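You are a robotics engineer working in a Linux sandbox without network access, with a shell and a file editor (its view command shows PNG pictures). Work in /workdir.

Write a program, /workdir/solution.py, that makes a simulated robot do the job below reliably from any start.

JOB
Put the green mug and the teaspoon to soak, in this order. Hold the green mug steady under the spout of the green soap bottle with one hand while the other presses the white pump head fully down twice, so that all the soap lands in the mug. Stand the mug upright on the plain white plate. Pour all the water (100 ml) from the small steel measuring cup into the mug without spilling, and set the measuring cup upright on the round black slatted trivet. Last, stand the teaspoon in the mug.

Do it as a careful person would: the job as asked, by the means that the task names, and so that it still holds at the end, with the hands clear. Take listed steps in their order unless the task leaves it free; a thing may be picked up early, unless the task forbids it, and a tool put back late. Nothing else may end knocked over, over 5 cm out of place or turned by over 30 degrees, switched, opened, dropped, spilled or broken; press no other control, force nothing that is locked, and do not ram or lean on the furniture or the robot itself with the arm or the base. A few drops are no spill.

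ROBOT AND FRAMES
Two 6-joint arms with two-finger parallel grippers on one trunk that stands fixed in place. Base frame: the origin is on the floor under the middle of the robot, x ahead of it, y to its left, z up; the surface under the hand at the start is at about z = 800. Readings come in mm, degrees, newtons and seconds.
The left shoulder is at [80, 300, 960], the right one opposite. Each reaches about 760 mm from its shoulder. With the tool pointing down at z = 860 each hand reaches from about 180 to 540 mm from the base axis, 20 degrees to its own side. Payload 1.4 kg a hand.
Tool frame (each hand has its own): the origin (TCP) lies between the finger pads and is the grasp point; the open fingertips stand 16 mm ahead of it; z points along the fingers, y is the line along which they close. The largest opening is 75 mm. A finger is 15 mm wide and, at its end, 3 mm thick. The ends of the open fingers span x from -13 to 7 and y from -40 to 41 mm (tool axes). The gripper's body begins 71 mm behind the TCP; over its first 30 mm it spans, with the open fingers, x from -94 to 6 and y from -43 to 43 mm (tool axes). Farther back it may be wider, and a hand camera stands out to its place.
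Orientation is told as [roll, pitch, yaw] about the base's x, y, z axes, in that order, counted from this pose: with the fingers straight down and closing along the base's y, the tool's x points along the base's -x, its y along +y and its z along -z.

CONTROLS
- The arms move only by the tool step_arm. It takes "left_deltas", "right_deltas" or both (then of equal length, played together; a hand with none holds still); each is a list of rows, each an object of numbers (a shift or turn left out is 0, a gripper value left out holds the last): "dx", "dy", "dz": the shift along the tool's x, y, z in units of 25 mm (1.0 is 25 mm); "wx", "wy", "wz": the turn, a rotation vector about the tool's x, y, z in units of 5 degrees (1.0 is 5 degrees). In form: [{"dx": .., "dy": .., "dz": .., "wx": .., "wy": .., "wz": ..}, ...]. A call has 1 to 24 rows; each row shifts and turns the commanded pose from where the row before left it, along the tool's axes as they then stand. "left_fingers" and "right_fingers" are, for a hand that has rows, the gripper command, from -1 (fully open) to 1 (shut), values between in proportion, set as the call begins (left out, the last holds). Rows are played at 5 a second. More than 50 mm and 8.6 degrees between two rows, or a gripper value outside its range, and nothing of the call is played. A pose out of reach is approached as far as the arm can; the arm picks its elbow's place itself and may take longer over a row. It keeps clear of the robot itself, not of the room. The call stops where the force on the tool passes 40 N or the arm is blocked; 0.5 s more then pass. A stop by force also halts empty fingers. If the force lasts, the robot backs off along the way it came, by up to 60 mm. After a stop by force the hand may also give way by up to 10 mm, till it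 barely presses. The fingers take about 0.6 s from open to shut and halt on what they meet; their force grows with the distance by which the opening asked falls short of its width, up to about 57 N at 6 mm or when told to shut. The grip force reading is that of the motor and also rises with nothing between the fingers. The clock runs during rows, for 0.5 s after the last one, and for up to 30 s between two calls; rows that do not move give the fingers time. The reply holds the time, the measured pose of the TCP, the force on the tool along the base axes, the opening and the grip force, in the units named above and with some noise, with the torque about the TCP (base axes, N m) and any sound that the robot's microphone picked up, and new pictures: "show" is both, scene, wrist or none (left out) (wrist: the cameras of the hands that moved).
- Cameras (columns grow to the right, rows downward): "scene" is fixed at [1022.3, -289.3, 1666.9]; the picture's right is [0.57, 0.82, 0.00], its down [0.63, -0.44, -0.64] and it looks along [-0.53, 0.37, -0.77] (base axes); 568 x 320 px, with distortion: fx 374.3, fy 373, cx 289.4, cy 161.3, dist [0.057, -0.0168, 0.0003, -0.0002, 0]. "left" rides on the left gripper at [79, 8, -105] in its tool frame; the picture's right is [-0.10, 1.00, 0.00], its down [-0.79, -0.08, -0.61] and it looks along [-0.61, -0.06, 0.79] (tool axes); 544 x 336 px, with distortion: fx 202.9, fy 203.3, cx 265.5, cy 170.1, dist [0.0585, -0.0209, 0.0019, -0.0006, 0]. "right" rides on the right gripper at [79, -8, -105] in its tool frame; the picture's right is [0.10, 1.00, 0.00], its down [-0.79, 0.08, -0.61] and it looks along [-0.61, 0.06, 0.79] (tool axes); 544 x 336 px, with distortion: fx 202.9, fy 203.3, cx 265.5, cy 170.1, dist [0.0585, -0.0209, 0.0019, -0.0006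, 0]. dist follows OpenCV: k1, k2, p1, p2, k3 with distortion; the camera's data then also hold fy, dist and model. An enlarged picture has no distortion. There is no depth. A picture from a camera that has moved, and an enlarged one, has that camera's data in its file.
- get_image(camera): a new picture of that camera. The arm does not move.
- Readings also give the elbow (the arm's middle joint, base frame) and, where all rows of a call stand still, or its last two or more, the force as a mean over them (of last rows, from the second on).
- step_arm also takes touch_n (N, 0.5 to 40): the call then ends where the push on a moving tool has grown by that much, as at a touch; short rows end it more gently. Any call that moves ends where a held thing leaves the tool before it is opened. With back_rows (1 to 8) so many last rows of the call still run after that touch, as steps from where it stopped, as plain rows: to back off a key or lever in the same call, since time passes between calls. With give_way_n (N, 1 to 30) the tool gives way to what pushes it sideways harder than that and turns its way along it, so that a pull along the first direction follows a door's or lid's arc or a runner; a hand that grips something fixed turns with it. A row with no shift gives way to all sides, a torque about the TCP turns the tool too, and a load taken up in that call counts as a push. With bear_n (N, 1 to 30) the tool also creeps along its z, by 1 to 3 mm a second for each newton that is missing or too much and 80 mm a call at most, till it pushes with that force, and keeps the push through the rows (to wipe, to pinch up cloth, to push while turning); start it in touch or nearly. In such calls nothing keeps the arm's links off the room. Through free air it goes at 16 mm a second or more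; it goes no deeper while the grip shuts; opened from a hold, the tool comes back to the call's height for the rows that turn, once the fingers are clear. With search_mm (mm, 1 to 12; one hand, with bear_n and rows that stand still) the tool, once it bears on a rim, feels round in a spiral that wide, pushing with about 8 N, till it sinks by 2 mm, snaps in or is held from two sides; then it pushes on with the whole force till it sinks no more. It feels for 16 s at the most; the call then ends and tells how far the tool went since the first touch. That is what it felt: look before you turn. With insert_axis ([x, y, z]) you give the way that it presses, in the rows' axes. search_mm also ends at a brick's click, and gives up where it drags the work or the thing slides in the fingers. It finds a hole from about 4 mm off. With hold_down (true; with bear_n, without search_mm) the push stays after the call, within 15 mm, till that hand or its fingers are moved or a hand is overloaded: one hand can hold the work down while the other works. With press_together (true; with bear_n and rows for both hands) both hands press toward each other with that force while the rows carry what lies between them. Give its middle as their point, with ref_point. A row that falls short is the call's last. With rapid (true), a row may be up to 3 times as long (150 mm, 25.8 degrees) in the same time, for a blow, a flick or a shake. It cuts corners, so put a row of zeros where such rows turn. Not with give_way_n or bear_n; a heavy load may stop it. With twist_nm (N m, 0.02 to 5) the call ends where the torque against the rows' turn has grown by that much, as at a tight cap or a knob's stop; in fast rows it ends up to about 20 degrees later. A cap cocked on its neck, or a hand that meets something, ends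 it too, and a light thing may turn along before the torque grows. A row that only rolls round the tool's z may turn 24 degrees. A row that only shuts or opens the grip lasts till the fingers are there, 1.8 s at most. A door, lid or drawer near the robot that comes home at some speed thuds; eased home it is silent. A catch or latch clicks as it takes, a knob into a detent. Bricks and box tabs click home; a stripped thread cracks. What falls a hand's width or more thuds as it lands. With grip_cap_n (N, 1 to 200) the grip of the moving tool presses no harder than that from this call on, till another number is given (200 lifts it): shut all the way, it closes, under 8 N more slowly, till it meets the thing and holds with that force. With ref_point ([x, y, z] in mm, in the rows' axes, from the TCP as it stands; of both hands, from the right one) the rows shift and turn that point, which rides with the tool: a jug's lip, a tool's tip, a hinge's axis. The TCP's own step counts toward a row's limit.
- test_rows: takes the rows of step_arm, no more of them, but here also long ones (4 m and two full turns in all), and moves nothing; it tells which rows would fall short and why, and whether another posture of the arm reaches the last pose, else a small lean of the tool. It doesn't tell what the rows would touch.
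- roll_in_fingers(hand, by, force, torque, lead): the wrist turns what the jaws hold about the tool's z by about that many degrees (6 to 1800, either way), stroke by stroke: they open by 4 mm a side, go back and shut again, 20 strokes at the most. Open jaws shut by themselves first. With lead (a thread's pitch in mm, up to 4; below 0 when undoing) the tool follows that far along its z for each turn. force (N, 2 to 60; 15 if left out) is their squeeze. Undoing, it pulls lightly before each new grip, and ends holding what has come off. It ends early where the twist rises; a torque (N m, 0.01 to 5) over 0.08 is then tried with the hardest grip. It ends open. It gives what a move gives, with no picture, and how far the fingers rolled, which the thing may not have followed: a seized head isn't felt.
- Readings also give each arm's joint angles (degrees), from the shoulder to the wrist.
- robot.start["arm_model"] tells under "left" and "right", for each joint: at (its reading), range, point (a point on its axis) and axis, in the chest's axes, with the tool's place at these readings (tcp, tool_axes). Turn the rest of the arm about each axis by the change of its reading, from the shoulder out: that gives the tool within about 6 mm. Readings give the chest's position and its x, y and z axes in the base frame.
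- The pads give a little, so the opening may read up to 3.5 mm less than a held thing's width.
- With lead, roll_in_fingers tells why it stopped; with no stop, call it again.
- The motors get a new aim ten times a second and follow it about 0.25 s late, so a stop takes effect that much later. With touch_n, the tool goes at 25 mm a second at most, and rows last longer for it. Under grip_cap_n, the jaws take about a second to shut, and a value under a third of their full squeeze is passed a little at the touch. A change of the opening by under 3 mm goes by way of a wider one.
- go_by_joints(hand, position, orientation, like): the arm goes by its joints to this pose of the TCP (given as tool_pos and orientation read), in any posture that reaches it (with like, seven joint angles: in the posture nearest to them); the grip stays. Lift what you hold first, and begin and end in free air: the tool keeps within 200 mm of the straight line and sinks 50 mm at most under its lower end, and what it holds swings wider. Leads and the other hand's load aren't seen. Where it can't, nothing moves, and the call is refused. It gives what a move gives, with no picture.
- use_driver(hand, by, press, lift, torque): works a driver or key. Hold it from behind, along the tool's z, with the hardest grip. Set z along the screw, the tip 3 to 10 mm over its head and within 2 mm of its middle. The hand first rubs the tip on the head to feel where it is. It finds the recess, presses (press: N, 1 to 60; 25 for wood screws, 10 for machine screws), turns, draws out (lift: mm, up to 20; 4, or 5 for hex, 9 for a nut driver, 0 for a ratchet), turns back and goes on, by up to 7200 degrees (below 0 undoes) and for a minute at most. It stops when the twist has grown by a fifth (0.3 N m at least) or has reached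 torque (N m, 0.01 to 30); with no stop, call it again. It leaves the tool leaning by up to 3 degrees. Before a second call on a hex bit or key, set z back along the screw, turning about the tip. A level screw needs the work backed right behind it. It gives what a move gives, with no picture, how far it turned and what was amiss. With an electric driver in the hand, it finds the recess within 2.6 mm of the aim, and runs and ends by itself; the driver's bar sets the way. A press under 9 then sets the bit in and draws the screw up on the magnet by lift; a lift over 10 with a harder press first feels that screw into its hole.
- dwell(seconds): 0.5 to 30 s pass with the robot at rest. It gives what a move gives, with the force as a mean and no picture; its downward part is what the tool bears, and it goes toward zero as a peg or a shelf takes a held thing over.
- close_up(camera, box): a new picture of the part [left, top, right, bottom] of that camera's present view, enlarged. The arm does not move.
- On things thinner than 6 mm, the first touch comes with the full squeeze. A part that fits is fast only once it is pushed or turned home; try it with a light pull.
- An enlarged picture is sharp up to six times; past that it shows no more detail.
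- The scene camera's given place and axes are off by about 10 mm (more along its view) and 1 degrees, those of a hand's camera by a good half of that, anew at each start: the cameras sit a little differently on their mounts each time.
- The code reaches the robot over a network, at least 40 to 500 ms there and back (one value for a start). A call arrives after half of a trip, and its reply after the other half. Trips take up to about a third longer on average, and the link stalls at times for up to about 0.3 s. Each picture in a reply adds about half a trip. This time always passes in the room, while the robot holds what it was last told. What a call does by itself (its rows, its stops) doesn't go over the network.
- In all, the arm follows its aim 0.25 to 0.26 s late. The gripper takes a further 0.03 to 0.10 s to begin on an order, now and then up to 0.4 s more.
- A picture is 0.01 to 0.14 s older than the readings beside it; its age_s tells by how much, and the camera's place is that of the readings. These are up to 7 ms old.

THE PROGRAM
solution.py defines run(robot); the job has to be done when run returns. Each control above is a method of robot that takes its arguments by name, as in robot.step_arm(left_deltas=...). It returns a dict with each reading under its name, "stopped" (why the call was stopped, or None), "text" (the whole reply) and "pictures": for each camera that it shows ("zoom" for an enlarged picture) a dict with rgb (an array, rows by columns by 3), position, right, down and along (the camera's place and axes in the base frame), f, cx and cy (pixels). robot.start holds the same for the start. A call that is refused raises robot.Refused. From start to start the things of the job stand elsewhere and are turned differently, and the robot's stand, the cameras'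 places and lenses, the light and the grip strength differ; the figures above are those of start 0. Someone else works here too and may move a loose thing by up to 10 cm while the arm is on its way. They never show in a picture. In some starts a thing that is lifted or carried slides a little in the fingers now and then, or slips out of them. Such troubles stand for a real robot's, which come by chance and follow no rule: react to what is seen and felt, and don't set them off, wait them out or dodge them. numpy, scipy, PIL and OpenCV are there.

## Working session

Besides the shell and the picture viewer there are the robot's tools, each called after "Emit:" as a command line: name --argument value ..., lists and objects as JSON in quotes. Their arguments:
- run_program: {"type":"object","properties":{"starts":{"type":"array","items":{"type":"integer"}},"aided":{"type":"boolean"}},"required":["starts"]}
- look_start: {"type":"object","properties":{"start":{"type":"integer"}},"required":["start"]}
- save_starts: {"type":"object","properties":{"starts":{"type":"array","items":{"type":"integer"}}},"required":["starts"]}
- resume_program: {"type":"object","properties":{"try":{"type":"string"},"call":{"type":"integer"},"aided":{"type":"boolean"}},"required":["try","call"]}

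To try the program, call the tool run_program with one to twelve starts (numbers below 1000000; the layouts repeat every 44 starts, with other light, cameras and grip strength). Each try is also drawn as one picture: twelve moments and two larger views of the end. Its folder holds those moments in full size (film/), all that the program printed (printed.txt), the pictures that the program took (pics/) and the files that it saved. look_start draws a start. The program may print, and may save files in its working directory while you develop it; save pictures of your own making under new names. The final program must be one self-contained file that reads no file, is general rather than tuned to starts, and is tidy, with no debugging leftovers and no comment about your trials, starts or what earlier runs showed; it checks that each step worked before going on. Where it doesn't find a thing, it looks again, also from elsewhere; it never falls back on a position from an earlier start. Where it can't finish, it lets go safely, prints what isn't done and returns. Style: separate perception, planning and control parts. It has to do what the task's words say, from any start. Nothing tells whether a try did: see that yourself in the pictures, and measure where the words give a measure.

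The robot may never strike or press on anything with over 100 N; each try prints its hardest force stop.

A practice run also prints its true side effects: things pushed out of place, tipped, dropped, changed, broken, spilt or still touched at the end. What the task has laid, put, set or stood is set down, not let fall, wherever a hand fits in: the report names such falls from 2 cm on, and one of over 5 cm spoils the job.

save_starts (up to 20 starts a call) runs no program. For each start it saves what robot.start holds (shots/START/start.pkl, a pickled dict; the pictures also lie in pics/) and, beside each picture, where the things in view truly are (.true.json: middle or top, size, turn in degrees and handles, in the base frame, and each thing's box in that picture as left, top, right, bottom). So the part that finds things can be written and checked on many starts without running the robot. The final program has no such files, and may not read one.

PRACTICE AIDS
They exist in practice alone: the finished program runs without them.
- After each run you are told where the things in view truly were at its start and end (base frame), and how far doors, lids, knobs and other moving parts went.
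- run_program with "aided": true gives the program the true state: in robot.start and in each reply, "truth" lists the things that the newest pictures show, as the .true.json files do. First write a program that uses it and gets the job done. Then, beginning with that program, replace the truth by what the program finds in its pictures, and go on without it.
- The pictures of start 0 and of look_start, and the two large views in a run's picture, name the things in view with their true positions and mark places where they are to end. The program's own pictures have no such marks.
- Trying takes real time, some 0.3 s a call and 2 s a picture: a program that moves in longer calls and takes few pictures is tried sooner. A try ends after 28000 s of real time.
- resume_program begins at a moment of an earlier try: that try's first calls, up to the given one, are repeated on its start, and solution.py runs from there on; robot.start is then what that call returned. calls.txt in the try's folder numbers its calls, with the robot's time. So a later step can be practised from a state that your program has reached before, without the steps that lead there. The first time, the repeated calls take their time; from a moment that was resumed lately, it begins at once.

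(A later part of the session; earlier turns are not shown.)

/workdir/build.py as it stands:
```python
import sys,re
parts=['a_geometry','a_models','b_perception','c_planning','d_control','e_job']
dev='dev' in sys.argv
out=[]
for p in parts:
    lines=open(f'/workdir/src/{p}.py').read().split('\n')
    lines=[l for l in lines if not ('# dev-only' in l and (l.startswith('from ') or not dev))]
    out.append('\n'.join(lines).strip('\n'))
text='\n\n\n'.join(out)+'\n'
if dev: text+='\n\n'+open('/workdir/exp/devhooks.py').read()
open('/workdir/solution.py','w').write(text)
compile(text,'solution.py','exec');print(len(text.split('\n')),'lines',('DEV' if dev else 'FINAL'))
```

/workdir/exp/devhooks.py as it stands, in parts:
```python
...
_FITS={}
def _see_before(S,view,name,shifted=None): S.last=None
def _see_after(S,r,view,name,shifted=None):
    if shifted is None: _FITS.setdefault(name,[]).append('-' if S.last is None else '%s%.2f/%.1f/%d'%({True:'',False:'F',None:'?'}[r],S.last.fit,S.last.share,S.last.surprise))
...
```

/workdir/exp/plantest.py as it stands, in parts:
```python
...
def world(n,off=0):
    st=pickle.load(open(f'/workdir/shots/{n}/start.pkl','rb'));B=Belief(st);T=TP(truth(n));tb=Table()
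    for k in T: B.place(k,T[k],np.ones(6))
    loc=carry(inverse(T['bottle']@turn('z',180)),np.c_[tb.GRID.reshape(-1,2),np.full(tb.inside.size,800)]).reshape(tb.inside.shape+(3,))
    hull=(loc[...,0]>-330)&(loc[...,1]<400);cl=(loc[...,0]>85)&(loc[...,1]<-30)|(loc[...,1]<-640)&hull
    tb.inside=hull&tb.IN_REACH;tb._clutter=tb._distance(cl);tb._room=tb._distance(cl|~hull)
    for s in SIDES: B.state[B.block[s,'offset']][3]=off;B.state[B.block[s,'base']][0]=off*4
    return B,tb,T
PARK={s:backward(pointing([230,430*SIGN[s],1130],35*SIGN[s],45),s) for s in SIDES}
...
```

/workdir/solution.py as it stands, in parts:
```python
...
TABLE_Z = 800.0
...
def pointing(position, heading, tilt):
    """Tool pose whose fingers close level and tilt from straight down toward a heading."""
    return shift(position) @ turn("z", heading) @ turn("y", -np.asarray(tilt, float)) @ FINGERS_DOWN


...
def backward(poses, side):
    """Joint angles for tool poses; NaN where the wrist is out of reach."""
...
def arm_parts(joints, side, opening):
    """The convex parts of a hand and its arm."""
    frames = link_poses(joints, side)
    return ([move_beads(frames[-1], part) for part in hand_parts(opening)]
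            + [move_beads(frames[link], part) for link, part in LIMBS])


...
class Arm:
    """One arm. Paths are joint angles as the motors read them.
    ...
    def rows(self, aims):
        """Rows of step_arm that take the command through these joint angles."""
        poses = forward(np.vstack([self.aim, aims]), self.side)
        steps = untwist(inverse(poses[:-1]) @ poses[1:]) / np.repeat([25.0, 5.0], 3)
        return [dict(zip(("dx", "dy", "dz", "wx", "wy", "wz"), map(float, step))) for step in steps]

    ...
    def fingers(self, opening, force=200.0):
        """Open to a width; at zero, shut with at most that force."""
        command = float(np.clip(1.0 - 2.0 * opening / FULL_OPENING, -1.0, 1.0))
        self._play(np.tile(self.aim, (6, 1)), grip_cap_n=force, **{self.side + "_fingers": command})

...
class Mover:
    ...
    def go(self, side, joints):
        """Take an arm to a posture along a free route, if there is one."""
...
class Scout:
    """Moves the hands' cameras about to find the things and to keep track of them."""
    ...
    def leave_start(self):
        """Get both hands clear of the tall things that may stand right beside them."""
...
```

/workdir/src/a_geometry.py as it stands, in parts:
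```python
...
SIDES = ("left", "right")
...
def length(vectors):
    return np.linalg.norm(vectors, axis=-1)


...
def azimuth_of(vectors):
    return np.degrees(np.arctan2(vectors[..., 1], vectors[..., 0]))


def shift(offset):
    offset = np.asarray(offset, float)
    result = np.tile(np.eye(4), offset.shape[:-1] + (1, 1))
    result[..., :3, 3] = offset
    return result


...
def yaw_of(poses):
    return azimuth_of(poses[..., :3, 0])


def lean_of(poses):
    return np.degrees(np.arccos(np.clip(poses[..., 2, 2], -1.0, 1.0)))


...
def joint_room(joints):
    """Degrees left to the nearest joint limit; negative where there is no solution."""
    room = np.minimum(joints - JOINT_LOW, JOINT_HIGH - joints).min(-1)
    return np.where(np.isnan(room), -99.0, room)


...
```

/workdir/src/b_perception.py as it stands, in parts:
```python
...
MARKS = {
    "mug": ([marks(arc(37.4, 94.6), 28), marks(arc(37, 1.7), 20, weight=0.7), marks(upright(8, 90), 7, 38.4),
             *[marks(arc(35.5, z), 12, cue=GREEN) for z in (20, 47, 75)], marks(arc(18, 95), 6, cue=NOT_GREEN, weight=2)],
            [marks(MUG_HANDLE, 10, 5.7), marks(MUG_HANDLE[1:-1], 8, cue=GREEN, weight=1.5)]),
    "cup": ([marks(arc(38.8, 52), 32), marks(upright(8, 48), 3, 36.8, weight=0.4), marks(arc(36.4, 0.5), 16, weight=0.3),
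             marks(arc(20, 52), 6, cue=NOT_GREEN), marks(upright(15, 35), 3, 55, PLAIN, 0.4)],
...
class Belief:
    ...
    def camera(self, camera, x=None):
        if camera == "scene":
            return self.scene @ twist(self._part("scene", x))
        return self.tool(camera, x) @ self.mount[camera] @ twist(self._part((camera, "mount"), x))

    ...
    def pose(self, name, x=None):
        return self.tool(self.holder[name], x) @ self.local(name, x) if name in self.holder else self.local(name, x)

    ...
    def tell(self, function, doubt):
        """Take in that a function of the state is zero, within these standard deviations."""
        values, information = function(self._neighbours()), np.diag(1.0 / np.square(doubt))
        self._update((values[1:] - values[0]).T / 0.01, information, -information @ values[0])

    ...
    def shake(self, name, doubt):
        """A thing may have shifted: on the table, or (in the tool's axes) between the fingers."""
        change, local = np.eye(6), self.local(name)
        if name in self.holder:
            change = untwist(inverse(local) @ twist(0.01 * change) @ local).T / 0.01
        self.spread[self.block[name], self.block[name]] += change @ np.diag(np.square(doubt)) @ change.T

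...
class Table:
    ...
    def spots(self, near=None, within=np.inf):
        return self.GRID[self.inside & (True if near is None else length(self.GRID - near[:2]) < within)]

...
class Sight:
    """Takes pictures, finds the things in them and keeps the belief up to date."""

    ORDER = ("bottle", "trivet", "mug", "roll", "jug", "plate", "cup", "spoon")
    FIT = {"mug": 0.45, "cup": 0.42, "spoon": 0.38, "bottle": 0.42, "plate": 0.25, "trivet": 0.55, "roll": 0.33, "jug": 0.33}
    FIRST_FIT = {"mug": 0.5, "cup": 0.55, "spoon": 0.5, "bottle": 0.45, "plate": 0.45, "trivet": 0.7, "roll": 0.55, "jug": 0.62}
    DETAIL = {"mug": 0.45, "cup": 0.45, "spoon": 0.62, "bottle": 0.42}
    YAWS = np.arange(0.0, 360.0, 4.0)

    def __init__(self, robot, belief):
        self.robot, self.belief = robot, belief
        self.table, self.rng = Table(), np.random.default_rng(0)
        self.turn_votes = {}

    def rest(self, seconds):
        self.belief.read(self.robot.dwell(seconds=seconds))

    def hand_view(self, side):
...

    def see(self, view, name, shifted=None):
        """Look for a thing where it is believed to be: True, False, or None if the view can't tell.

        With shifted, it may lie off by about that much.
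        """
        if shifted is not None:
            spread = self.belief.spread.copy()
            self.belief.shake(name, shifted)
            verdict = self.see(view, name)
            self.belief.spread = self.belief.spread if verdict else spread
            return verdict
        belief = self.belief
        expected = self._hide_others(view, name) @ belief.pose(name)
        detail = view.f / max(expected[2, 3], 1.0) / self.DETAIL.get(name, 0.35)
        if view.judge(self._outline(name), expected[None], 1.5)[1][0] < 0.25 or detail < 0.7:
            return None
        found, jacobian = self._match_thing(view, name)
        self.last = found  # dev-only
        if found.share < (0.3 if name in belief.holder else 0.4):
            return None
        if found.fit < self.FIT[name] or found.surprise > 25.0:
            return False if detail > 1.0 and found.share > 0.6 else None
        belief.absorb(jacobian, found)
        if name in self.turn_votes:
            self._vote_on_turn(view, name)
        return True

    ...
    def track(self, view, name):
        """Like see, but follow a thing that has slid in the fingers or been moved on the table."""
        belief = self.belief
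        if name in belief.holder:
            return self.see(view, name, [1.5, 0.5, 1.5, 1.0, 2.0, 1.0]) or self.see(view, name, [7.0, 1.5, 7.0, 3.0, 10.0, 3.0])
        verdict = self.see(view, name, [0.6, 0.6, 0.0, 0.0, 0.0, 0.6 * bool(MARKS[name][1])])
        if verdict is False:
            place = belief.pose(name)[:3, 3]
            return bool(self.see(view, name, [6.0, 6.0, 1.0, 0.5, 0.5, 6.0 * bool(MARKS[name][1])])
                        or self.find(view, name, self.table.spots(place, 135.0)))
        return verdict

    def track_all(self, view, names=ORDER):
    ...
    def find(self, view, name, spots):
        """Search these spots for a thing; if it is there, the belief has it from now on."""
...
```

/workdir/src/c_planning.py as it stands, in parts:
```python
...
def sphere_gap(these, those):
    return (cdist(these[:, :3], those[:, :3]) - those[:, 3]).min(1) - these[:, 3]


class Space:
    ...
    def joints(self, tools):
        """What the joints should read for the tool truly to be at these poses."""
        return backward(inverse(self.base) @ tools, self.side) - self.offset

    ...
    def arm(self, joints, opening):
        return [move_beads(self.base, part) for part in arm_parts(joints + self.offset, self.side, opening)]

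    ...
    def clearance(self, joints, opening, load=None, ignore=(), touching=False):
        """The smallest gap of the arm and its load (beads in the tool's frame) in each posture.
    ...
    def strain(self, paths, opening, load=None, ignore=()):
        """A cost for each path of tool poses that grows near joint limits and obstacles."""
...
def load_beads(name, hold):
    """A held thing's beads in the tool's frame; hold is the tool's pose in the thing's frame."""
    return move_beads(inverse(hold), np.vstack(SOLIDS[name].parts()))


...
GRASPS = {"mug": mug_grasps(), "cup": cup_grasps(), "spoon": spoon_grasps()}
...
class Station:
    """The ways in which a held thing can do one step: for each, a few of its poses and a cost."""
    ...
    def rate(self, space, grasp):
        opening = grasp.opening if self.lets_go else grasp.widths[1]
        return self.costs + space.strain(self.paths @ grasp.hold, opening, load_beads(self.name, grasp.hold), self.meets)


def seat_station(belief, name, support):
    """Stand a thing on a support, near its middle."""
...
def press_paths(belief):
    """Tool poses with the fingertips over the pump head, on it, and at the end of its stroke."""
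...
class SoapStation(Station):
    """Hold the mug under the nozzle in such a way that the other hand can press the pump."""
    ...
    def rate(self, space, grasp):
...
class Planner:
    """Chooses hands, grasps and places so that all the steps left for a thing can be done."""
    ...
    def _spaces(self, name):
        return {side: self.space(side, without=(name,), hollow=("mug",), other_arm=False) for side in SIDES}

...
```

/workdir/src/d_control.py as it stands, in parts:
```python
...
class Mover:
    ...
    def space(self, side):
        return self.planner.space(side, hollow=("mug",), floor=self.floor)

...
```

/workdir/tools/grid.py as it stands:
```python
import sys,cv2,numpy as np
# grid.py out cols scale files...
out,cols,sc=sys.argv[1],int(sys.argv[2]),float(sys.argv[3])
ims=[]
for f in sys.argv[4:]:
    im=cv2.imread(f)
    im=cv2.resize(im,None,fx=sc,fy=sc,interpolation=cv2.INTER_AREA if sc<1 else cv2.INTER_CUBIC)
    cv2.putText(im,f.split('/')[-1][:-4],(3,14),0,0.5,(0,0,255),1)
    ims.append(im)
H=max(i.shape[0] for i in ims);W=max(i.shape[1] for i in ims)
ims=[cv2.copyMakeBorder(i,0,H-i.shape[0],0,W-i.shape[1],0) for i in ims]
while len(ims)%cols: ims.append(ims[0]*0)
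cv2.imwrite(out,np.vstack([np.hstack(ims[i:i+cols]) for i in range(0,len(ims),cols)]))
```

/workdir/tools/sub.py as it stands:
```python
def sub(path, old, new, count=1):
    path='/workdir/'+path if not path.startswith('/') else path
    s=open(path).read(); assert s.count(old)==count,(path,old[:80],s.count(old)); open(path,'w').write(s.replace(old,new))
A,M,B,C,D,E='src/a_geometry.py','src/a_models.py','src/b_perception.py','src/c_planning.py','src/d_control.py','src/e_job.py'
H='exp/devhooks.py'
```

```bash
cd /workdir; grep -v "step " runs/028_start42/log.txt | cut -c1-260 | head -120
```

```text
   0.0    view 1 scene  
   0.0    find scene bottle True 0.76/1.0 
   0.0    find scene trivet True 0.97/1.0 err[-17  -6   0] y0 tilt 0/0
   0.0    find scene mug True 0.73/0.8 err[-10 -21   0] y-50 tilt 0/0
   0.0    find scene roll True 0.84/1.0 
   0.0    view 2 left bottle:0.79/1.0/0,0.79/1.0/0,0.59/0.4/3 trivet:0.96/1.0/0,- mug:0.93/0.7/0,0.68/0.7/0,0.68/0.7/0 roll:0.83/1.0/0,- 
   0.0    view 3 right trivet:0.73/1.0/4 
  24.8     route left 1 gaps [37.9 60. ] to [ 39.  -33.7 100.5  68.2  -2.9  -2.9]
  27.8     route right 1 gaps [38.2 60. ] to [-39.  -33.7 100.5  68.2   2.9   2.9]
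  32.1    find scene bottle True 0.76/1.0 
  32.1    find scene trivet True 0.97/1.0 err[-17  -6   0] y0 tilt 0/0
  32.1    find scene mug True 0.81/0.7 err[-15  -9   0] y-12 tilt 0/0
  32.1    find scene roll True 0.83/1.0 
  32.1    find scene jug True 0.80/1.0 
  32.1    find scene plate True 0.93/1.0 err[-17  -8   0] y0 tilt 0/0
  32.1    find scene cup True 0.87/1.0 err[-15  -6   0] y0 tilt 0/0
  32.1    find scene spoon True 0.78/1.0 err[-14  -2   0] y1 tilt 0/0
  32.1     route left 1 gaps [60.  38.6] to [ 18.2 -17.7  94.1  79.6   0.7   1.6]
  52.2    view 4 left bottle:0.78/1.0/0,0.78/1.0/0,0.71/0.8/5 trivet:0.96/1.0/1,0.91/1.0/2 mug:0.93/0.7/0,0.78/0.5/0,0.78/0.5/0 roll:0.83/1.0/0,- jug:0.79/1.0/0,0.68/0.7/13 plate:0.92/1.0/1,- cup:0.87/1.0/0,0.87/1.0/0,0.81/1.0/0 spoon:0.78/1.0/0,0.58/1.0/1 
  52.2     route left 1 gaps [40.  40.2] to [ -4.8 -19.7  95.3  80.4  -2.1  -4.8]
  56.5    view 5 left trivet:0.87/0.5/3 jug:0.71/0.9/0 cup:0.72/1.0/0 spoon:0.70/1.0/0 
  56.5     route left 1 gaps [41.7 42. ] to [-35.9 -14.8  92.1  78.7  -1.7  -3.7]
  60.7    view 6 left trivet:0.90/1.0/1 jug:0.73/0.7/0 cup:0.74/1.0/0 spoon:0.73/1.0/0 
  60.7     route left 1 gaps [41.8 60. ] to [ 39.  -33.7 100.5  68.2  -2.9  -2.9]
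  65.2     route right 1 gaps [60.  38.6] to [-18.2 -17.7  94.1  79.6  -0.7  -1.6]
  68.8    view 7 right bottle:0.61/0.7/4 trivet:0.87/0.6/1 mug:0.63/1.0/3 plate:0.61/0.9/0 cup:0.77/1.0/1 
  68.8     route right 1 gaps [49.7 49.9] to [  4.8 -19.7  95.3  80.4   2.1   4.8]
  73.1    view 8 right trivet:0.92/0.9/0 mug:0.56/0.6/0 roll:0.39/1.0/1 jug:0.43/1.0/4 plate:0.64/0.8/0 
  73.1     route right 1 gaps [51.2 51.3] to [ 35.9 -14.8  92.1  78.7   1.7   3.7]
  77.3    view 9 right bottle:0.58/0.9/0 trivet:0.87/0.5/0 mug:0.63/1.0/0 plate:0.68/1.0/0 cup:0.57/1.0/0 
  77.3     route right 1 gaps [50.8 60. ] to [-39.  -33.7 100.5  68.2   2.9   2.9]
  81.8   have bottle [763.1 -16.2] -136 True 
  81.8   have trivet [765.4 173.5] 0 True err[-6 -4  0] y0 tilt 0/0
  81.8   have mug [ 621.6 -124.3] 49 True err[ 0 -1  0] y0 tilt 0/0
  81.8   have roll [ 930.1 -485.4] 0 True 
  81.8   have jug [658.6 358.9] 0 True 
  81.8   have plate [ 780.8 -310.1] 0 True err[-2 -4  0] y0 tilt 0/0
  81.8   have cup [630.5  43.5] -139 True err[-1 -2  0] y0 tilt 0/0
  81.8   have spoon [441.1 259.8] -51 True err[-1  0  0] y0 tilt 0/0
  81.8   cal left [-0.  -0.3 -0.2 -1.  -2.6  0.3] [-5.8  5.4  0.3]
  81.8   cal right [-0.2 -0.2 -0.4 -2.7  1.5 -0.4] [-17.1  -4.6   6.4]
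  85.1     route right 1 gaps [60.  32.2] to [ 18.5  46.8  58.8  36.6 -21.6 -21.1]
  89.7 PICK mug right 48 [10.4 10.6 10.6]
  91.0    view 10 right bottle:0.50/0.9/6 trivet:?0.83/0.4/0 mug:0.82/0.9/0 roll:0.40/1.0/2 plate:0.70/1.0/1 
  91.0    view 11 scene bottle:0.77/0.9/0 trivet:?0.91/0.2/2 mug:0.91/0.6/0 plate:0.93/0.7/0 cup:0.87/1.0/0 
  91.0   check right {'mug': True} | mug err[0 0 0] y-1 tilt 0/0
  93.7     settled right miss 0.9 W 0.0
  95.0    view 12 right bottle:0.57/0.8/0 trivet:?0.87/0.4/2 mug:0.84/0.9/2 roll:0.41/1.0/0 plate:0.73/1.0/0 
  95.0    view 13 scene bottle:0.76/0.9/0 trivet:?0.91/0.2/2 mug:0.91/0.6/0 plate:0.93/0.7/0 cup:0.91/1.0/0 
  95.0   check right {'mug': True} | mug err[-1  0  1] y0 tilt 0/0
  98.3     settled right miss 1.0 W 0.2
  99.5    view 14 right bottle:0.56/0.6/2 trivet:?0.66/0.4/3 mug:0.72/0.9/2 roll:0.36/1.0/1 plate:0.69/1.0/0 
  99.5    view 15 scene bottle:0.74/0.9/0 mug:0.89/0.5/0 plate:0.93/0.7/0 cup:0.87/1.0/0 
  99.5   check right {'mug': True} | mug err[-1  0  1] y0 tilt 0/0
 103.3     settled right miss 1.4 W 0.7
 111.2    view 16 right bottle:0.51/0.5/2 trivet:0.89/0.4/3 mug:0.79/0.8/1 roll:0.42/1.0/0 plate:0.75/1.0/0 cup:?0.73/0.3/0 
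 111.2    view 17 scene bottle:0.84/0.8/0 mug:0.82/0.7/2 plate:0.90/0.6/0 cup:0.88/1.0/0 
 111.2   check right {'mug': True} | mug err[-1  0  0] y0 tilt 1/1
 111.2     route right 2 gaps [44. 50.] to [26.6 44.5 57.8 60.  39.3 62. ]
 121.7 BROUGHT mug Station () 29 9.8
 122.9    view 18 right trivet:0.70/0.6/2 mug:0.84/0.8/0 jug:0.55/1.0/1 cup:0.79/0.9/1 spoon:0.53/0.7/0 
 122.9    view 19 scene bottle:?0.74/0.3/0 mug:0.78/0.7/2 cup:0.92/0.7/0 spoon:0.70/1.0/0 
 122.9   check right {'mug': True} | mug err[-3  0  0] y0 tilt 2/1
 128.6     settled right miss 0.9 W 3.5
 129.8    view 20 right trivet:0.71/0.5/1 mug:0.81/0.8/1 jug:0.62/1.0/0 cup:0.74/0.9/0 spoon:0.52/0.8/0 
 129.8    view 21 scene bottle:0.72/0.4/0 mug:0.76/0.7/1 cup:0.93/0.8/0 spoon:0.74/1.0/0 
 129.8   check right {'mug': True} | mug err[-4 -1  0] y1 tilt 0/1
 134.2     settled right miss 1.0 W 3.2
 144.0    view 22 right trivet:0.70/0.5/1 mug:0.88/0.8/0 jug:0.62/1.0/1 cup:0.81/0.9/0 spoon:0.45/0.9/0 
 144.0    view 23 scene bottle:0.79/0.5/0 mug:0.80/0.9/1 cup:0.89/1.0/0 spoon:0.73/1.0/0 
 144.0   check right {'mug': True} | mug err[-3 -1  0] y0 tilt 0/0
 148.8     route right 2 gaps [34.5 21.8] to [ 59.5  43.3  68.4  70.3 -59.8 -89.2]
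 157.0 PICK mug right 2 [ 7.2  9.4 10. ]
 158.2    find right cup True 0.65/1.0 err[126 127   0] y-176 tilt 0/0
 158.2    view 24 right bottle:0.62/0.5/0 trivet:0.73/1.0/2 mug:0.75/1.0/1 plate:?-0.19/0.4/0 cup:F0.31/0.8/0,F0.34/0.8/0,0.46/1.0/0 ['cup']
 158.2    view 25 scene bottle:0.72/0.5/0 mug:0.80/1.0/0 spoon:0.74/1.0/0 ['cup']
 158.2   check right {'mug': True} | mug err[-2  0  1] y0 tilt 0/0
 164.7     settled right miss 1.4 W -0.0
 165.9    view 26 right bottle:?0.38/0.8/0 trivet:0.67/0.6/0 mug:0.72/1.0/0 plate:?-0.37/0.4/2 cup:0.55/1.0/3 ['cup']
 165.9    view 27 scene bottle:0.73/0.5/0 mug:0.80/1.0/0 spoon:0.74/1.0/0 ['cup']
 165.9   check right {'mug': True} | mug err[-3  0  1] y0 tilt 0/0
 170.1     settled right miss 1.5 W -0.1
 171.4    find right cup False 0.37/1.0 err[132 127   0] y-176 tilt 0/0
 171.4    view 28 right bottle:?0.32/0.5/0 trivet:0.75/0.6/0 mug:0.62/0.8/1 plate:?-0.25/0.4/1 cup:F0.09/1.0/18,F0.32/1.0/18 ['cup']
 171.4    view 29 scene bottle:0.73/0.5/0 mug:0.78/0.9/0 spoon:0.73/1.0/0 ['cup']
 171.4   check right {'mug': True} | mug err[-3  0  0] y0 tilt 0/0
 174.4     settled right miss 0.5 W -0.0
 182.3    view 30 right bottle:?0.41/0.9/0 trivet:0.63/0.6/0 mug:0.67/0.7/0 plate:?-0.31/0.3/1 cup:F0.40/1.0/1,0.58/1.0/0,0.58/1.0/0 
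 182.3    view 31 scene bottle:?0.69/0.3/0 mug:0.87/0.9/0 spoon:0.72/1.0/0 
 182.3   check right {'mug': True} | mug err[-3  0  0] y0 tilt 0/0
 182.3     route right 2 gaps [49.  24.1] to [13.8 43.7 82.   0.5 15.  10.6]
 193.2 BROUGHT mug SoapStation () 29 5.1
 194.4    view 32 right trivet:?0.37/0.3/0 mug:0.75/0.7/0 jug:0.47/1.0/2 plate:0.68/0.4/0 cup:0.46/1.0/1 
 194.4    find scene cup True 0.85/0.8 err[-3 -1  0] y0 tilt 0/0
 194.4    view 33 scene bottle:0.76/1.0/0 trivet:0.94/0.6/0 mug:0.77/0.6/0 plate:0.92/0.7/0 cup:F-0.30/1.0/5,F0.06/1.0/19,0.85/0.8/0,0.85/0.8/0 spoon:?0.90/0.4/0 
 194.4   check right {'mug': True, 'bottle': True} | mug err[-3 -2  0] y1 tilt 1/1 | bottle err[-1 -2  0] y0 tilt 0/0
 199.6     settled right miss 1.5 W 3.0
 202.2     route left 1 gaps [60. 24.] to [-24.4  73.1  28.7 -10.3   2.9  -0.4]
 216.0     settled right miss 4.8 W 2.9
 219.4    view 34 left bottle:?0.69/0.4/6 roll:0.41/0.5/10 
 219.4    view 35 scene bottle:0.76/1.0/0 trivet:0.95/0.5/0 mug:0.76/0.8/1 plate:0.91/0.8/0 cup:0.83/0.8/0 spoon:?0.86/0.3/0 
 219.4   check left {'mug': True, 'bottle': True} | mug err[-2 -3  1] y0 tilt 1/2 | bottle err[-1 -3  0] y0 tilt 0/0
 226.2     settled left miss 2.0 W 0.3
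 227.5    view 36 left bottle:?0.70/0.4/0 roll:0.38/0.7/0 
 227.5    view 37 scene bottle:0.75/1.0/0 trivet:0.94/0.5/0 mug:0.78/0.8/0 plate:0.91/0.8/0 cup:0.82/0.8/0 spoon:?0.90/0.3/0 
 227.5   check left {'mug': True, 'bottle': True} | mug err[-2 -4  1] y0 tilt 1/2 | bottle err[-1 -3  0] y0 tilt 0/0
 233.9     settled left miss 5.2 W 0.3
 238.4   on_pump True [ 0.5  1.1 -0.4] tilt 89
 243.5   on_pump True [ 1.5  0.4 -1.3] tilt 89
 248.7    view 38 left bottle:0.63/0.5/0 roll:0.38/0.8/4 
 248.7    view 39 scene bottle:0.74/1.0/0 trivet:0.94/0.5/0 mug:0.75/0.8/0 plate:0.92/0.8/0 cup:0.83/0.8/0 spoon:?0.88/0.3/0 
 248.7   check left {'mug': True, 'bottle': True} | mug err[-3 -3  1] y0 tilt 1/2 | bottle err[-1 -3  0] y0 tilt 0/0
 255.5     settled left miss 1.4 W 0.2
 256.7    view 40 left bottle:?0.73/0.4/0 roll:0.35/0.7/0 
 256.7    view 41 scene bottle:0.74/1.0/0 trivet:0.94/0.5/0 mug:0.74/0.8/0 plate:0.91/0.8/0 cup:0.85/0.8/0 spoon:?0.88/0.3/0 
 256.7   check left {'mug': True, 'bottle': True} | mug err[-3 -3  1] y0 tilt 1/2 | bottle err[-1 -3  0] y0 tilt 0/0
 263.8     settled left miss 5.0 W -0.2
 268.1   on_pump True [-0.2 -0.5  0.9] tilt 89
 273.3   on_pump True [ 1.4 -1.6  0.8] tilt 89
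 280.9     route left 1 gaps [24.2 60. ] to [ 39.  -33.7 100.5  68.2  -2.9  -2.9]
```

```bash
cd /workdir; grep -v "step " runs/028_start35/log.txt | cut -c1-260 | head -50
```

```text
   0.0    view 1 scene  
   0.0    find scene bottle True 0.59/1.0 err[7 7 0] y0 tilt 0/0
   0.0    find scene trivet True 0.97/1.0 err[ 8 10  0] y0 tilt 0/0
   0.0    find scene mug True 0.75/0.9 err[28 34  0] y-164 tilt 0/0
   0.0    find scene roll False 0.31/1.0 
   0.0    view 2 left bottle:0.75/1.0/0,0.75/1.0/0,?0.79/0.2/4 trivet:0.97/1.0/0,- mug:0.94/0.9/0,- ['mug']
   0.0    find left roll False 0.27/0.3 
   0.0    view 3 right trivet:0.62/1.0/3 ['mug']
   0.0    find right roll False 0.29/0.3 
  23.9     route left 1 gaps [38.4 60. ] to [ 39.  -33.7 100.5  68.2  -2.9  -2.9]
  26.8     route right 1 gaps [38.2 60. ] to [-39.  -33.7 100.5  68.2   2.9   2.9]
  30.9    find scene bottle True 0.58/1.0 err[7 6 0] y0 tilt 0/0
  30.9    find scene trivet True 0.97/1.0 err[7 9 0] y0 tilt 0/0
  30.9    find scene mug True 0.73/0.9 err[29 35  0] y-164 tilt 0/0
  30.9    find scene roll False 0.46/0.5 
  30.9    find scene jug True 0.75/1.0 
  30.9    find scene plate True 0.94/1.0 err[13  9  0] y0 tilt 0/0
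  30.9    find scene cup True 0.85/1.0 err[9 7 0] y0 tilt 0/0
  30.9    find scene spoon True 0.67/1.0 err[8 8 0] y0 tilt 0/0
  30.9     route left 1 gaps [60.  38.6] to [ 18.2 -17.7  94.1  79.6   0.7   1.6]
  48.9    view 4 left bottle:0.73/1.0/0,0.73/1.0/0,0.83/0.4/6 trivet:0.97/1.0/0,0.88/0.7/2 mug:0.92/0.9/0,- jug:0.75/1.0/0,0.73/1.0/1 plate:0.94/1.0/2,- cup:0.84/1.0/0,0.84/1.0/0,- spoon:0.70/1.0/0,0.69/1.0/1 ['mug']
  48.9    find left roll False 0.26/1.0 
  48.9     route left 1 gaps [37.  36.9] to [ -4.8 -19.7  95.3  80.4  -2.1  -4.8]
  53.8    view 5 left mug:0.69/1.0/2 jug:0.75/0.6/1 plate:0.46/0.8/2 cup:0.69/1.0/1 ['mug']
  53.8    find left roll False 0.41/1.0 
  53.8     route left 1 gaps [39.  38.9] to [-35.9 -14.8  92.1  78.7  -1.7  -3.7]
  58.4    view 6 left trivet:0.89/0.9/3 jug:0.72/1.0/1 cup:0.75/0.9/3 ['mug']
  58.4    find left roll False 0.24/0.9 
  58.4     route left 1 gaps [40.1 60. ] to [ 39.  -33.7 100.5  68.2  -2.9  -2.9]
  63.6     route right 1 gaps [60.  38.6] to [-18.2 -17.7  94.1  79.6  -0.7  -1.6]
  67.0    view 7 right bottle:0.52/1.0/2 trivet:0.86/1.0/6 mug:0.79/1.0/0,0.79/1.0/0 plate:0.54/0.5/0 cup:0.75/0.8/3 spoon:0.63/0.5/1 
  67.0    find right roll False 0.24/1.0 
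  67.0     route right 1 gaps [33.4 33.6] to [  4.8 -19.7  95.3  80.4   2.1   4.8]
  71.9    view 8 right trivet:0.91/0.9/1 mug:0.51/0.7/0 jug:0.42/1.0/2 plate:0.70/0.7/0 cup:0.73/1.0/0 
  71.9    find right roll False 0.37/1.0 
  71.9     route right 1 gaps [33.8 33.7] to [ 35.9 -14.8  92.1  78.7   1.7   3.7]
  76.6    view 9 right bottle:0.56/1.0/0 mug:0.69/1.0/0 plate:0.56/0.8/0 cup:0.72/1.0/0 
  76.6    find right roll False 0.42/1.0 
  76.6     route right 1 gaps [34. 60.] to [-39.  -33.7 100.5  68.2   2.9   2.9]
  81.8   have bottle [766.5 -80.7] -134 True err[3 4 0] y0 tilt 0/0
  81.8   have trivet [814.8 141.1] 0 True err[0 3 0] y0 tilt 0/0
  81.8   have mug [ 596.1 -201.1] -132 True err[3 1 0] y0 tilt 0/0
  81.8   have jug [660.8 293.9] 0 True 
  81.8   have plate [ 790.  -379.9] 0 True err[5 2 0] y0 tilt 0/0
  81.8   have cup [447.9 -39.1] 177 True err[1 2 0] y1 tilt 0/0
  81.8   have spoon [568.5 108.4] -140 True err[1 2 0] y0 tilt 0/0
  81.8   cal left [ 0.3 -0.1 -0.   0.9  2.7  1.9] [ 4.5 -1.5  1. ]
  81.8   cal right [-0.3  0.2  0.2  4.3  1.4 -2.6] [19.8 -3.1  1.1]
  81.8 TROUBLE no hand gets at the mug
  81.8 RECOVER
```

```bash
cd /workdir; python3 tools/grid.py view/a.png 2 1.0 runs/028_start35/v001.jpg runs/028_start35/table.png; python3 - <<'E'
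import cv2
a=cv2.imread('/workdir/runs/028_start35/v001.jpg');b=cv2.imread('/workdir/runs/028_start35/table.png');print(a.shape,b.shape)
a=cv2.resize(a,None,fx=0.6,fy=0.6,interpolation=cv2.INTER_AREA);b=cv2.resize(b,(a.shape[1],int(a.shape[1]*170/380)),interpolation=cv2.INTER_NEAREST)
import numpy as np
cv2.imwrite('/workdir/view/a.png',np.vstack([a,b]))
E
```

```text
(795, 1401, 3) (170, 380, 3)
```

View /workdir/view/a.png

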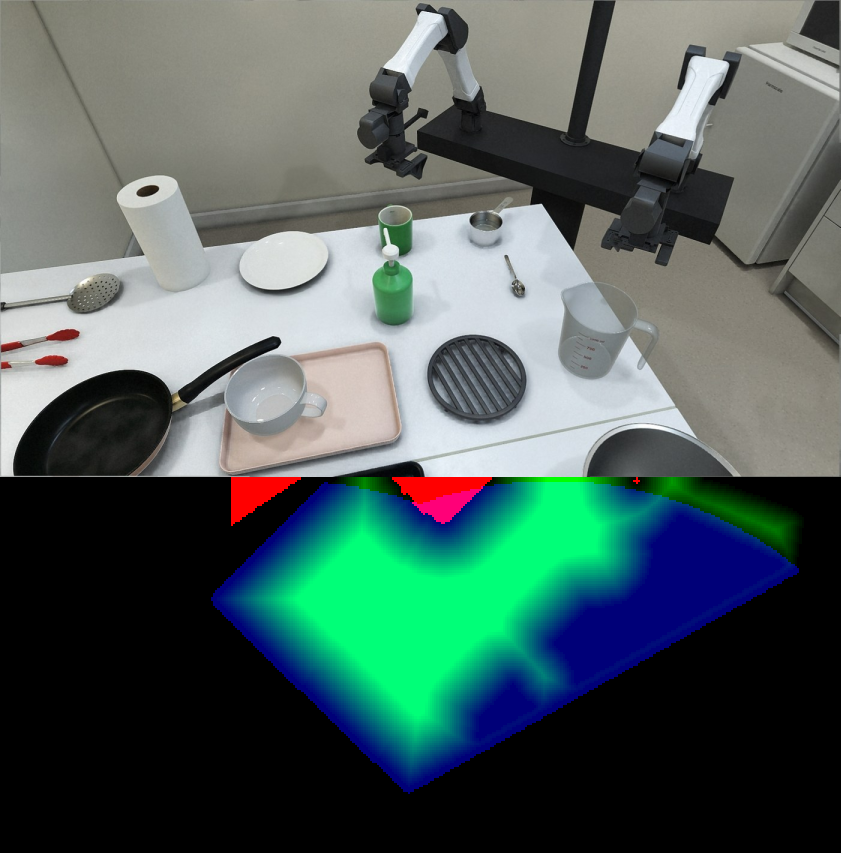

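```bash
cd /workdir; PYTHONPATH=tools python3 - <<'E'
from sub import *
sub(B,'''    def see(self, view, name, shifted=None):
        """Look for a thing where it is believed to be: True, False, or None if the view can't tell.

        With shifted, it may lie off by about that much.
        """
        if shifted is not None:
            spread = self.belief.spread.copy()
            self.belief.shake(name, shifted)
            verdict = self.see(view, name)
''','''    def see(self, view, name, shifted=None, fits=FIT):
        """Look for a thing where it is believed to be: True, False, or None if the view can't tell.

        With shifted, it may lie off by about that much.
        """
        if shifted is not None:
            spread = self.belief.spread.copy()
            self.belief.shake(name, shifted)
            verdict = self.see(view, name, fits=fits)
''')
sub(B,'''        if found.fit < self.FIT[name] or found.surprise > 25.0:
            return False if detail > 1.0 and found.share > 0.6 else None
''','''        if found.fit < fits[name] or found.surprise > 25.0:
            gone = found.fit < 0.6 * self.FIT[name] or found.surprise > 25.0
            return False if gone and detail > 1.0 and found.share > 0.6 else None
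''')
sub(B,'''        verdict = self.see(view, name, [0.6, 0.6, 0.0, 0.0, 0.0, 0.6 * bool(MARKS[name][1])])
        if verdict is False:
            place = belief.pose(name)[:3, 3]
            return bool(self.see(view, name, [6.0, 6.0, 1.0, 0.5, 0.5, 6.0 * bool(MARKS[name][1])])
                        or self.find(view, name, self.table.spots(place, 135.0)))
        return verdict
''','''        place, turns = belief.pose(name)[:3, 3], bool(MARKS[name][1])
        verdict = self.see(view, name, [0.6, 0.6, 0.0, 0.0, 0.0, 0.6 * turns])
        sight_line = belief.camera(view.camera)[:3, 3] - place
        if verdict or sight_line[2] < self.GRAZING * length(sight_line):
            return verdict or None
        if self.see(view, name, [6.0, 6.0, 1.0, 0.5, 0.5, 6.0 * turns], self.FIRST_FIT):
            return True
        return None if verdict is None else self.find(view, name, self.table.spots(place, 135.0))
''')
sub(B,'''    YAWS = np.arange(0.0, 360.0, 4.0)
''','''    YAWS = np.arange(0.0, 360.0, 4.0)
    GRAZING = np.sin(np.radians(24.0))
''')
sub(B,'''ORDER = ("bottle", "trivet", "mug", "roll", "jug", "plate", "cup", "spoon")''','''ORDER = ("bottle", "trivet", "plate", "mug", "roll", "jug", "cup", "spoon")''')
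sub(H,"def _see_before(S,view,name,shifted=None): S.last=None","def _see_before(S,view,name,shifted=None,fits=None): S.last=None")
sub(H,"def _see_after(S,r,view,name,shifted=None):","def _see_after(S,r,view,name,shifted=None,fits=None):")
E
cat > exp/plan2.py <<'E'
from plantest import *
n=35
B,tb,T=world(n)
B.state[B.block['left','offset']]=[.3,-.1,0,.9,2.7,1.9];B.state[B.block['left','base']][:3]=[4.5,-1.5,1]
B.state[B.block['right','offset']]=[-.3,.2,.2,4.3,1.4,-2.6];B.state[B.block['right','base']][:3]=[19.8,-3.1,1.1]
for s in SIDES: B.joints[s]=PARK[s].copy()
for k in T: print(k,T[k][:3,3].round(),yaw_of(T[k]).round())
for d in (0,3):
  B.anchor['bottle']=shift([d,d*1.3,0])@T['bottle']
  P=Planner(B,tb);S=SoapStation(P);print({s:[(i,round(c,1)) for i,c,_ in S.presses[s]][:5] for s in SIDES})
  sp=P._spaces('mug')
  for s in SIDES:
    print(s,'soap',[(i,round(S.rate(sp[s],g).min(),1)) for i,g in enumerate(GRASPS['mug']) if np.isfinite(S.rate(sp[s],g).min())])
    st=seat_station(B,'mug','plate')
    print(s,'seat',sum(np.isfinite(st.rate(sp[s],g).min()) for g in GRASPS['mug']))
E
cd exp; OMP_NUM_THREADS=1 python3 plan2.py
```

```text
mug [ 593. -202.  800.] -132.0
cup [446. -42. 800.] 176.0
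spoon [568. 107. 800.] -141.0
plate [ 785. -382.  800.] -23.0
trivet [815. 138. 800.] 59.0
bottle [764. -85. 800.] -135.0
roll [ 934. -552.  800.] 45.0
jug [658. 304. 800.] 45.0
{'left': [], 'right': [(np.int64(25), np.float64(0.6)), (np.int64(20), np.float64(0.8)), (np.int64(35), np.float64(0.8)), (np.int64(10), np.float64(1.1)), (np.int64(40), np.float64(1.1))]}
left soap [(3, np.float64(7.9))]
left seat 0
right soap []
right seat 21
{'left': [], 'right': [(np.int64(25), np.float64(0.8)), (np.int64(20), np.float64(1.0)), (np.int64(35), np.float64(0.9)), (np.int64(36), np.float64(1.0)), (np.int64(26), np.float64(0.9))]}
left soap []
left seat 0
right soap []
right seat 21
```

```bash
cd /workdir/exp; cat >> plan2.py <<'E'
s='left';space=sp[s]
for gi in (1,2,3):
  g=GRASPS['mug'][gi];paths=S.paths@g.hold;q=space.joints(paths);room=joint_room(q).min(-1)
  c=Station.rate(S,space,g);print(gi,(room>0).sum(),np.isfinite(c).sum())
  for i in np.flatnonzero(room>-5):
    parts=space.arm(q[i,-1],g.widths[1])
    holder=np.vstack(parts[:-1])
    print('  ',i,q[i,-1].round(),'clear',space.clearance(q[i],19,load_beads('mug',g.hold),(),True).round(),'c %.1f'%c[i],'gaps',np.sort([sphere_gap(holder,sw).min() for _,_,sw in S.presses['right']])[-3:].round())
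paths,costs=press_paths(B);spr=P.space('right',without=('bottle','mug'),other_arm=False)
c=costs+spr.strain(paths,2.0)
for i in np.argsort(c)[:np.isfinite(c).sum()]: print(i,'%.1f'%c[i],'tilt',(180-lean_of(paths[i,1])).round(),'head',azimuth_of(paths[i,1,:3,2]).round(),spr.joints(paths[i,1]).round(),i in [p[0] for p in S.presses['right']])
E
OMP_NUM_THREADS=1 python3 plan2.py | tail -n +19
```

```text
1 0 0
2 2 2
   83 [-33.  73.  27.  21.  -8.  -5.] clear [25. 11.] c 4.6 gaps [-7. -4. -2.]
   84 [-37.  74.  24.  23.   5.   3.] clear [10.  9.] c 5.3 gaps [-9. -8. -7.]
3 11 10
   22 [-29.  70.  39.   5. -23. -11.] clear [33.  8.] c 2.8 gaps [-7. -6.  0.]
   23 [-33.  65.  49.  -1.  -8.  -4.] clear [22.  8.] c 2.2 gaps [-8. -8. -6.]
   24 [-37.  66.  47.  -1.   7.   2.] clear [ 5. 10.] c 3.1 gaps [-10.  -8.  -7.]
   25 [-41.  73.  33.   9.  21.   9.] clear [18.  8.] c 3.4 gaps [-18. -10.  -9.]
   52 [-30.  78.  24.  13. -23. -11.] clear [35. 11.] c 5.1 gaps [-7. -6. -6.]
   53 [-33.  70.  39.   3.  -8.  -4.] clear [30.  9.] c 3.7 gaps [-11.  -5.  -5.]
   54 [-38.  71.  38.   4.   7.   2.] clear [14. 10.] c 3.6 gaps [-13. -13.  -7.]
   82 [-29.  65.  48.   1. -23. -11.] clear [34.  9.] c 3.2 gaps [-0.  4.  8.]
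   83 [-33.  62.  56.  -5.  -8.  -4.] clear [16. 11.] c 2.7 gaps [-6. -2.  0.]
   84 [-37.  62.  55.  -4.   7.   2.] clear [-5.  9.] c inf gaps [-6. -6. -3.]
   85 [-41.  67.  44.   3.  21.   9.] clear [8. 7.] c 3.7 gaps [-11.  -5.   0.]
25 0.7 tilt 74.0 head 18.0 [18. 56. 51. -6. -1.  3.] True
20 0.8 tilt 74.0 head 12.0 [20. 56. 50. -5. -9.  0.] True
35 0.8 tilt 74.0 head 24.0 [16. 56. 50. -5.  6.  5.] True
36 0.8 tilt 82.0 head 24.0 [ 16.  53.  63. -23.   7.   4.] True
26 0.8 tilt 82.0 head 18.0 [ 18.  53.  64. -24.  -1.   3.] True
11 0.8 tilt 82.0 head 6.0 [ 22.  54.  62. -22. -17.   0.] True
41 0.8 tilt 82.0 head 30.0 [ 14.  54.  61. -22.  14.   5.] True
21 0.8 tilt 82.0 head 12.0 [ 20.  53.  64. -23.  -9.   2.] True
6 0.8 tilt 82.0 head 0.0 [ 24.  56.  58. -20. -24.  -1.] True
51 0.8 tilt 82.0 head 36.0 [ 13.  56.  58. -20.  22.   6.] True
10 1.0 tilt 74.0 head 6.0 [ 22.  57.  48.  -3. -16.  -2.] True
40 1.0 tilt 74.0 head 30.0 [15. 57. 48. -3. 13.  7.] True
446 1.0 tilt 82.0 head -6.0 [ 25.  59.  53. -17. -32.  -2.] True
56 1.0 tilt 82.0 head 42.0 [ 11.  59.  53. -17.  29.   7.] True
43 1.3 tilt 90.0 head 30.0 [ 14.  55.  69. -39.  15.   3.] True
38 1.3 tilt 90.0 head 24.0 [ 16.  54.  71. -39.   7.   3.] True
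13 1.3 tilt 90.0 head 6.0 [ 22.  55.  69. -39. -17.   3.] True
58 1.3 tilt 90.0 head 42.0 [ 11.  59.  61. -35.  30.   3.] True
53 1.3 tilt 90.0 head 36.0 [ 12.  56.  66. -37.  23.   3.] True
23 1.3 tilt 90.0 head 12.0 [ 20.  54.  71. -39.  -9.   3.] True
8 1.3 tilt 90.0 head 0.0 [ 24.  56.  66. -37. -25.   3.] True
28 1.3 tilt 90.0 head 18.0 [ 18.  53.  72. -40.  -1.   3.] True
448 1.3 tilt 90.0 head -6.0 [ 26.  59.  62. -35. -33.   3.] True
443 1.3 tilt 90.0 head -12.0 [ 27.  62.  55. -32. -40.   3.] True
68 1.3 tilt 90.0 head 48.0 [  9.  62.  55. -32.  38.   3.] False
5 1.4 tilt 74.0 head 0.0 [ 23.  60.  43.  -0. -23.  -4.] False
50 1.4 tilt 74.0 head 36.0 [13. 60. 43. -0. 21.  9.] False
441 1.4 tilt 82.0 head -12.0 [ 27.  62.  45. -12. -39.  -4.] False
66 1.5 tilt 82.0 head 48.0 [ 10.  63.  45. -12.  37.   9.] False
433 1.7 tilt 90.0 head -18.0 [ 29.  66.  46. -27. -48.   3.] False
73 1.7 tilt 90.0 head 54.0 [  8.  67.  46. -27.  45.   3.] False
42 2.6 tilt 82.0 head 30.0 [ 14.  53.  64. -24.  14.   5.] False
12 2.6 tilt 82.0 head 6.0 [ 22.  53.  65. -24. -17.   0.] False
7 2.6 tilt 82.0 head 0.0 [ 24.  54.  61. -22. -25.  -1.] False
27 2.6 tilt 82.0 head 18.0 [ 18.  51.  67. -25.  -1.   3.] False
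22 2.6 tilt 82.0 head 12.0 [ 20.  52.  66. -25.  -9.   2.] False
37 2.6 tilt 82.0 head 24.0 [ 16.  52.  66. -25.   7.   4.] False
52 2.6 tilt 82.0 head 36.0 [ 12.  54.  61. -21.  22.   6.] False
447 2.7 tilt 82.0 head -6.0 [ 26.  57.  56. -18. -32.  -2.] False
57 2.7 tilt 82.0 head 42.0 [ 11.  57.  56. -18.  30.   7.] False
445 2.9 tilt 74.0 head -6.0 [ 25.  64.  35.   5. -30.  -7.] False
442 3.0 tilt 82.0 head -12.0 [ 27.  61.  49. -14. -40.  -4.] False
67 3.0 tilt 82.0 head 48.0 [  9.  61.  49. -14.  37.   9.] False
55 3.0 tilt 74.0 head 42.0 [12. 64. 35.  5. 28. 12.] False
39 3.1 tilt 90.0 head 24.0 [ 16.  52.  74. -41.   7.   3.] False
449 3.1 tilt 90.0 head -6.0 [ 26.  57.  64. -36. -33.   3.] False
44 3.1 tilt 90.0 head 30.0 [ 14.  53.  72. -40.  15.   3.] False
54 3.1 tilt 90.0 head 36.0 [ 12.  55.  69. -38.  23.   3.] False
24 3.1 tilt 90.0 head 12.0 [ 20.  52.  74. -41.  -9.   3.] False
29 3.1 tilt 90.0 head 18.0 [ 18.  52.  74. -41.  -1.   3.] False
9 3.1 tilt 90.0 head 0.0 [ 24.  55.  69. -38. -25.   3.] False
14 3.1 tilt 90.0 head 6.0 [ 22.  53.  72. -40. -17.   3.] False
59 3.1 tilt 90.0 head 42.0 [ 10.  57.  64. -36.  31.   3.] False
444 3.1 tilt 90.0 head -12.0 [ 28.  60.  58. -33. -41.   3.] False
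69 3.1 tilt 90.0 head 48.0 [  9.  61.  58. -33.  38.   3.] False
434 3.3 tilt 90.0 head -18.0 [ 29.  65.  49. -29. -48.   3.] False
74 3.4 tilt 90.0 head 54.0 [  7.  65.  49. -29.  46.   3.] False
428 3.4 tilt 90.0 head -24.0 [ 30.  74.  32. -20. -55.   3.] False
431 3.5 tilt 82.0 head -18.0 [ 28.  69.  33.  -5. -47.  -6.] False
83 3.6 tilt 90.0 head 60.0 [  7.  74.  31. -20.  52.   3.] False
432 4.2 tilt 82.0 head -18.0 [ 28.  66.  38.  -7. -47.  -6.] False
72 4.3 tilt 82.0 head 54.0 [ 8. 67. 37. -7. 44. 11.] False
429 4.5 tilt 90.0 head -24.0 [ 30.  71.  36. -22. -55.   3.] False
84 4.6 tilt 90.0 head 60.0 [  6.  72.  36. -22.  53.   3.] False
```

```bash
cd /workdir; python3 build.py dev; cat >> solution.py <<'E'

def run(robot):
    arms = {side: Arm(robot, side) for side in SIDES}
    global _LOG
    _LOG=open('log.txt','w')
    scout = Scout(robot, arms)
    scout.leave_start()
    m=scout.mover;m.floor=TABLE_Z+150
    print(m.go('left',backward(pointing([600,-40,1050],-33,67),'left')))
    arms['left'].fingers(14);arms['right'].fingers(0,20)
    out=open('rows.txt','w')
    L=np.vstack(arm_parts(arms['left'].joints,'left',14));LP=arm_parts(arms['left'].joints,'left',14)
    for head in (0,20,40,55):
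      for dy in (0,-30,-60,-90):
        poses=np.array([pointing([700,-20+dy,z],head,78) for z in np.linspace(1230,950,21)])
        q=backward(poses,'right')
        if joint_room(q).min()<0: print(head,dy,'unreach',(joint_room(q)>0).astype(int),file=out)
        ok=joint_room(q)>0
        if ok.sum()<5: continue
        q=q[ok]
        r=robot.test_rows(right_deltas=arms['right'].rows(q))
        gaps=[sphere_gap(np.vstack(arm_parts(a,'right',0)),L).min() for a in q]
        print(head,dy,np.round(gaps).astype(int),'\n   ',r['text'][:700].replace('\n',' | '),{k:v for k,v in r.items() if k not in('text','pictures')},file=out)
    out.close()
E
```

```text
2193 lines DEV
```

Emit:
run_program --starts '[35]' --aided true

```text
start 35: the program ran to its end; ended at 49 s after 34 calls; force stops 0; side effects: none; picture: runs/029_start35/film.png
truly, at the start (base frame, mm): mug middle [580.0, -216.0, 847.0], turned -132.0 degrees; soap pump middle [756.0, -93.0, 965.0], slid to -0.0 (shut 0.0, open 13.0); side plate middle [785.0, -382.0, 810.0], turned -23.0 degrees; measuring cup middle [403.0, -39.0, 826.0], turned 176.0 degrees; trivet middle [815.0, 138.0, 809.0], turned 59.0 degrees; teaspoon middle [531.0, 77.0, 807.0], turned 39.0 degrees; measuring jug middle [658.0, 304.0, 872.0], turned 95.0 degrees; soap bottle middle [764.0, -85.0, 866.0], turned 45.0 degrees
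truly, at the end (base frame, mm): mug middle [580.0, -216.0, 847.0], turned -132.0 degrees; soap pump middle [756.0, -93.0, 965.0], slid to -0.0 (shut 0.0, open 13.0); side plate middle [785.0, -382.0, 810.0], turned -23.0 degrees; measuring cup middle [403.0, -39.0, 826.0], turned 176.0 degrees; trivet middle [815.0, 138.0, 809.0], turned 59.0 degrees; teaspoon middle [531.0, 77.0, 807.0], turned 39.0 degrees; soap bottle middle [764.0, -85.0, 866.0], turned 45.0 degrees; measuring jug middle [658.0, 304.0, 872.0], turned 95.0 degrees
truly, parts that move: soap pump slides from 0 (shut) to 13 (open) mm: -0 at the start, -0 to -0 on the way, -0 at the end
True
```

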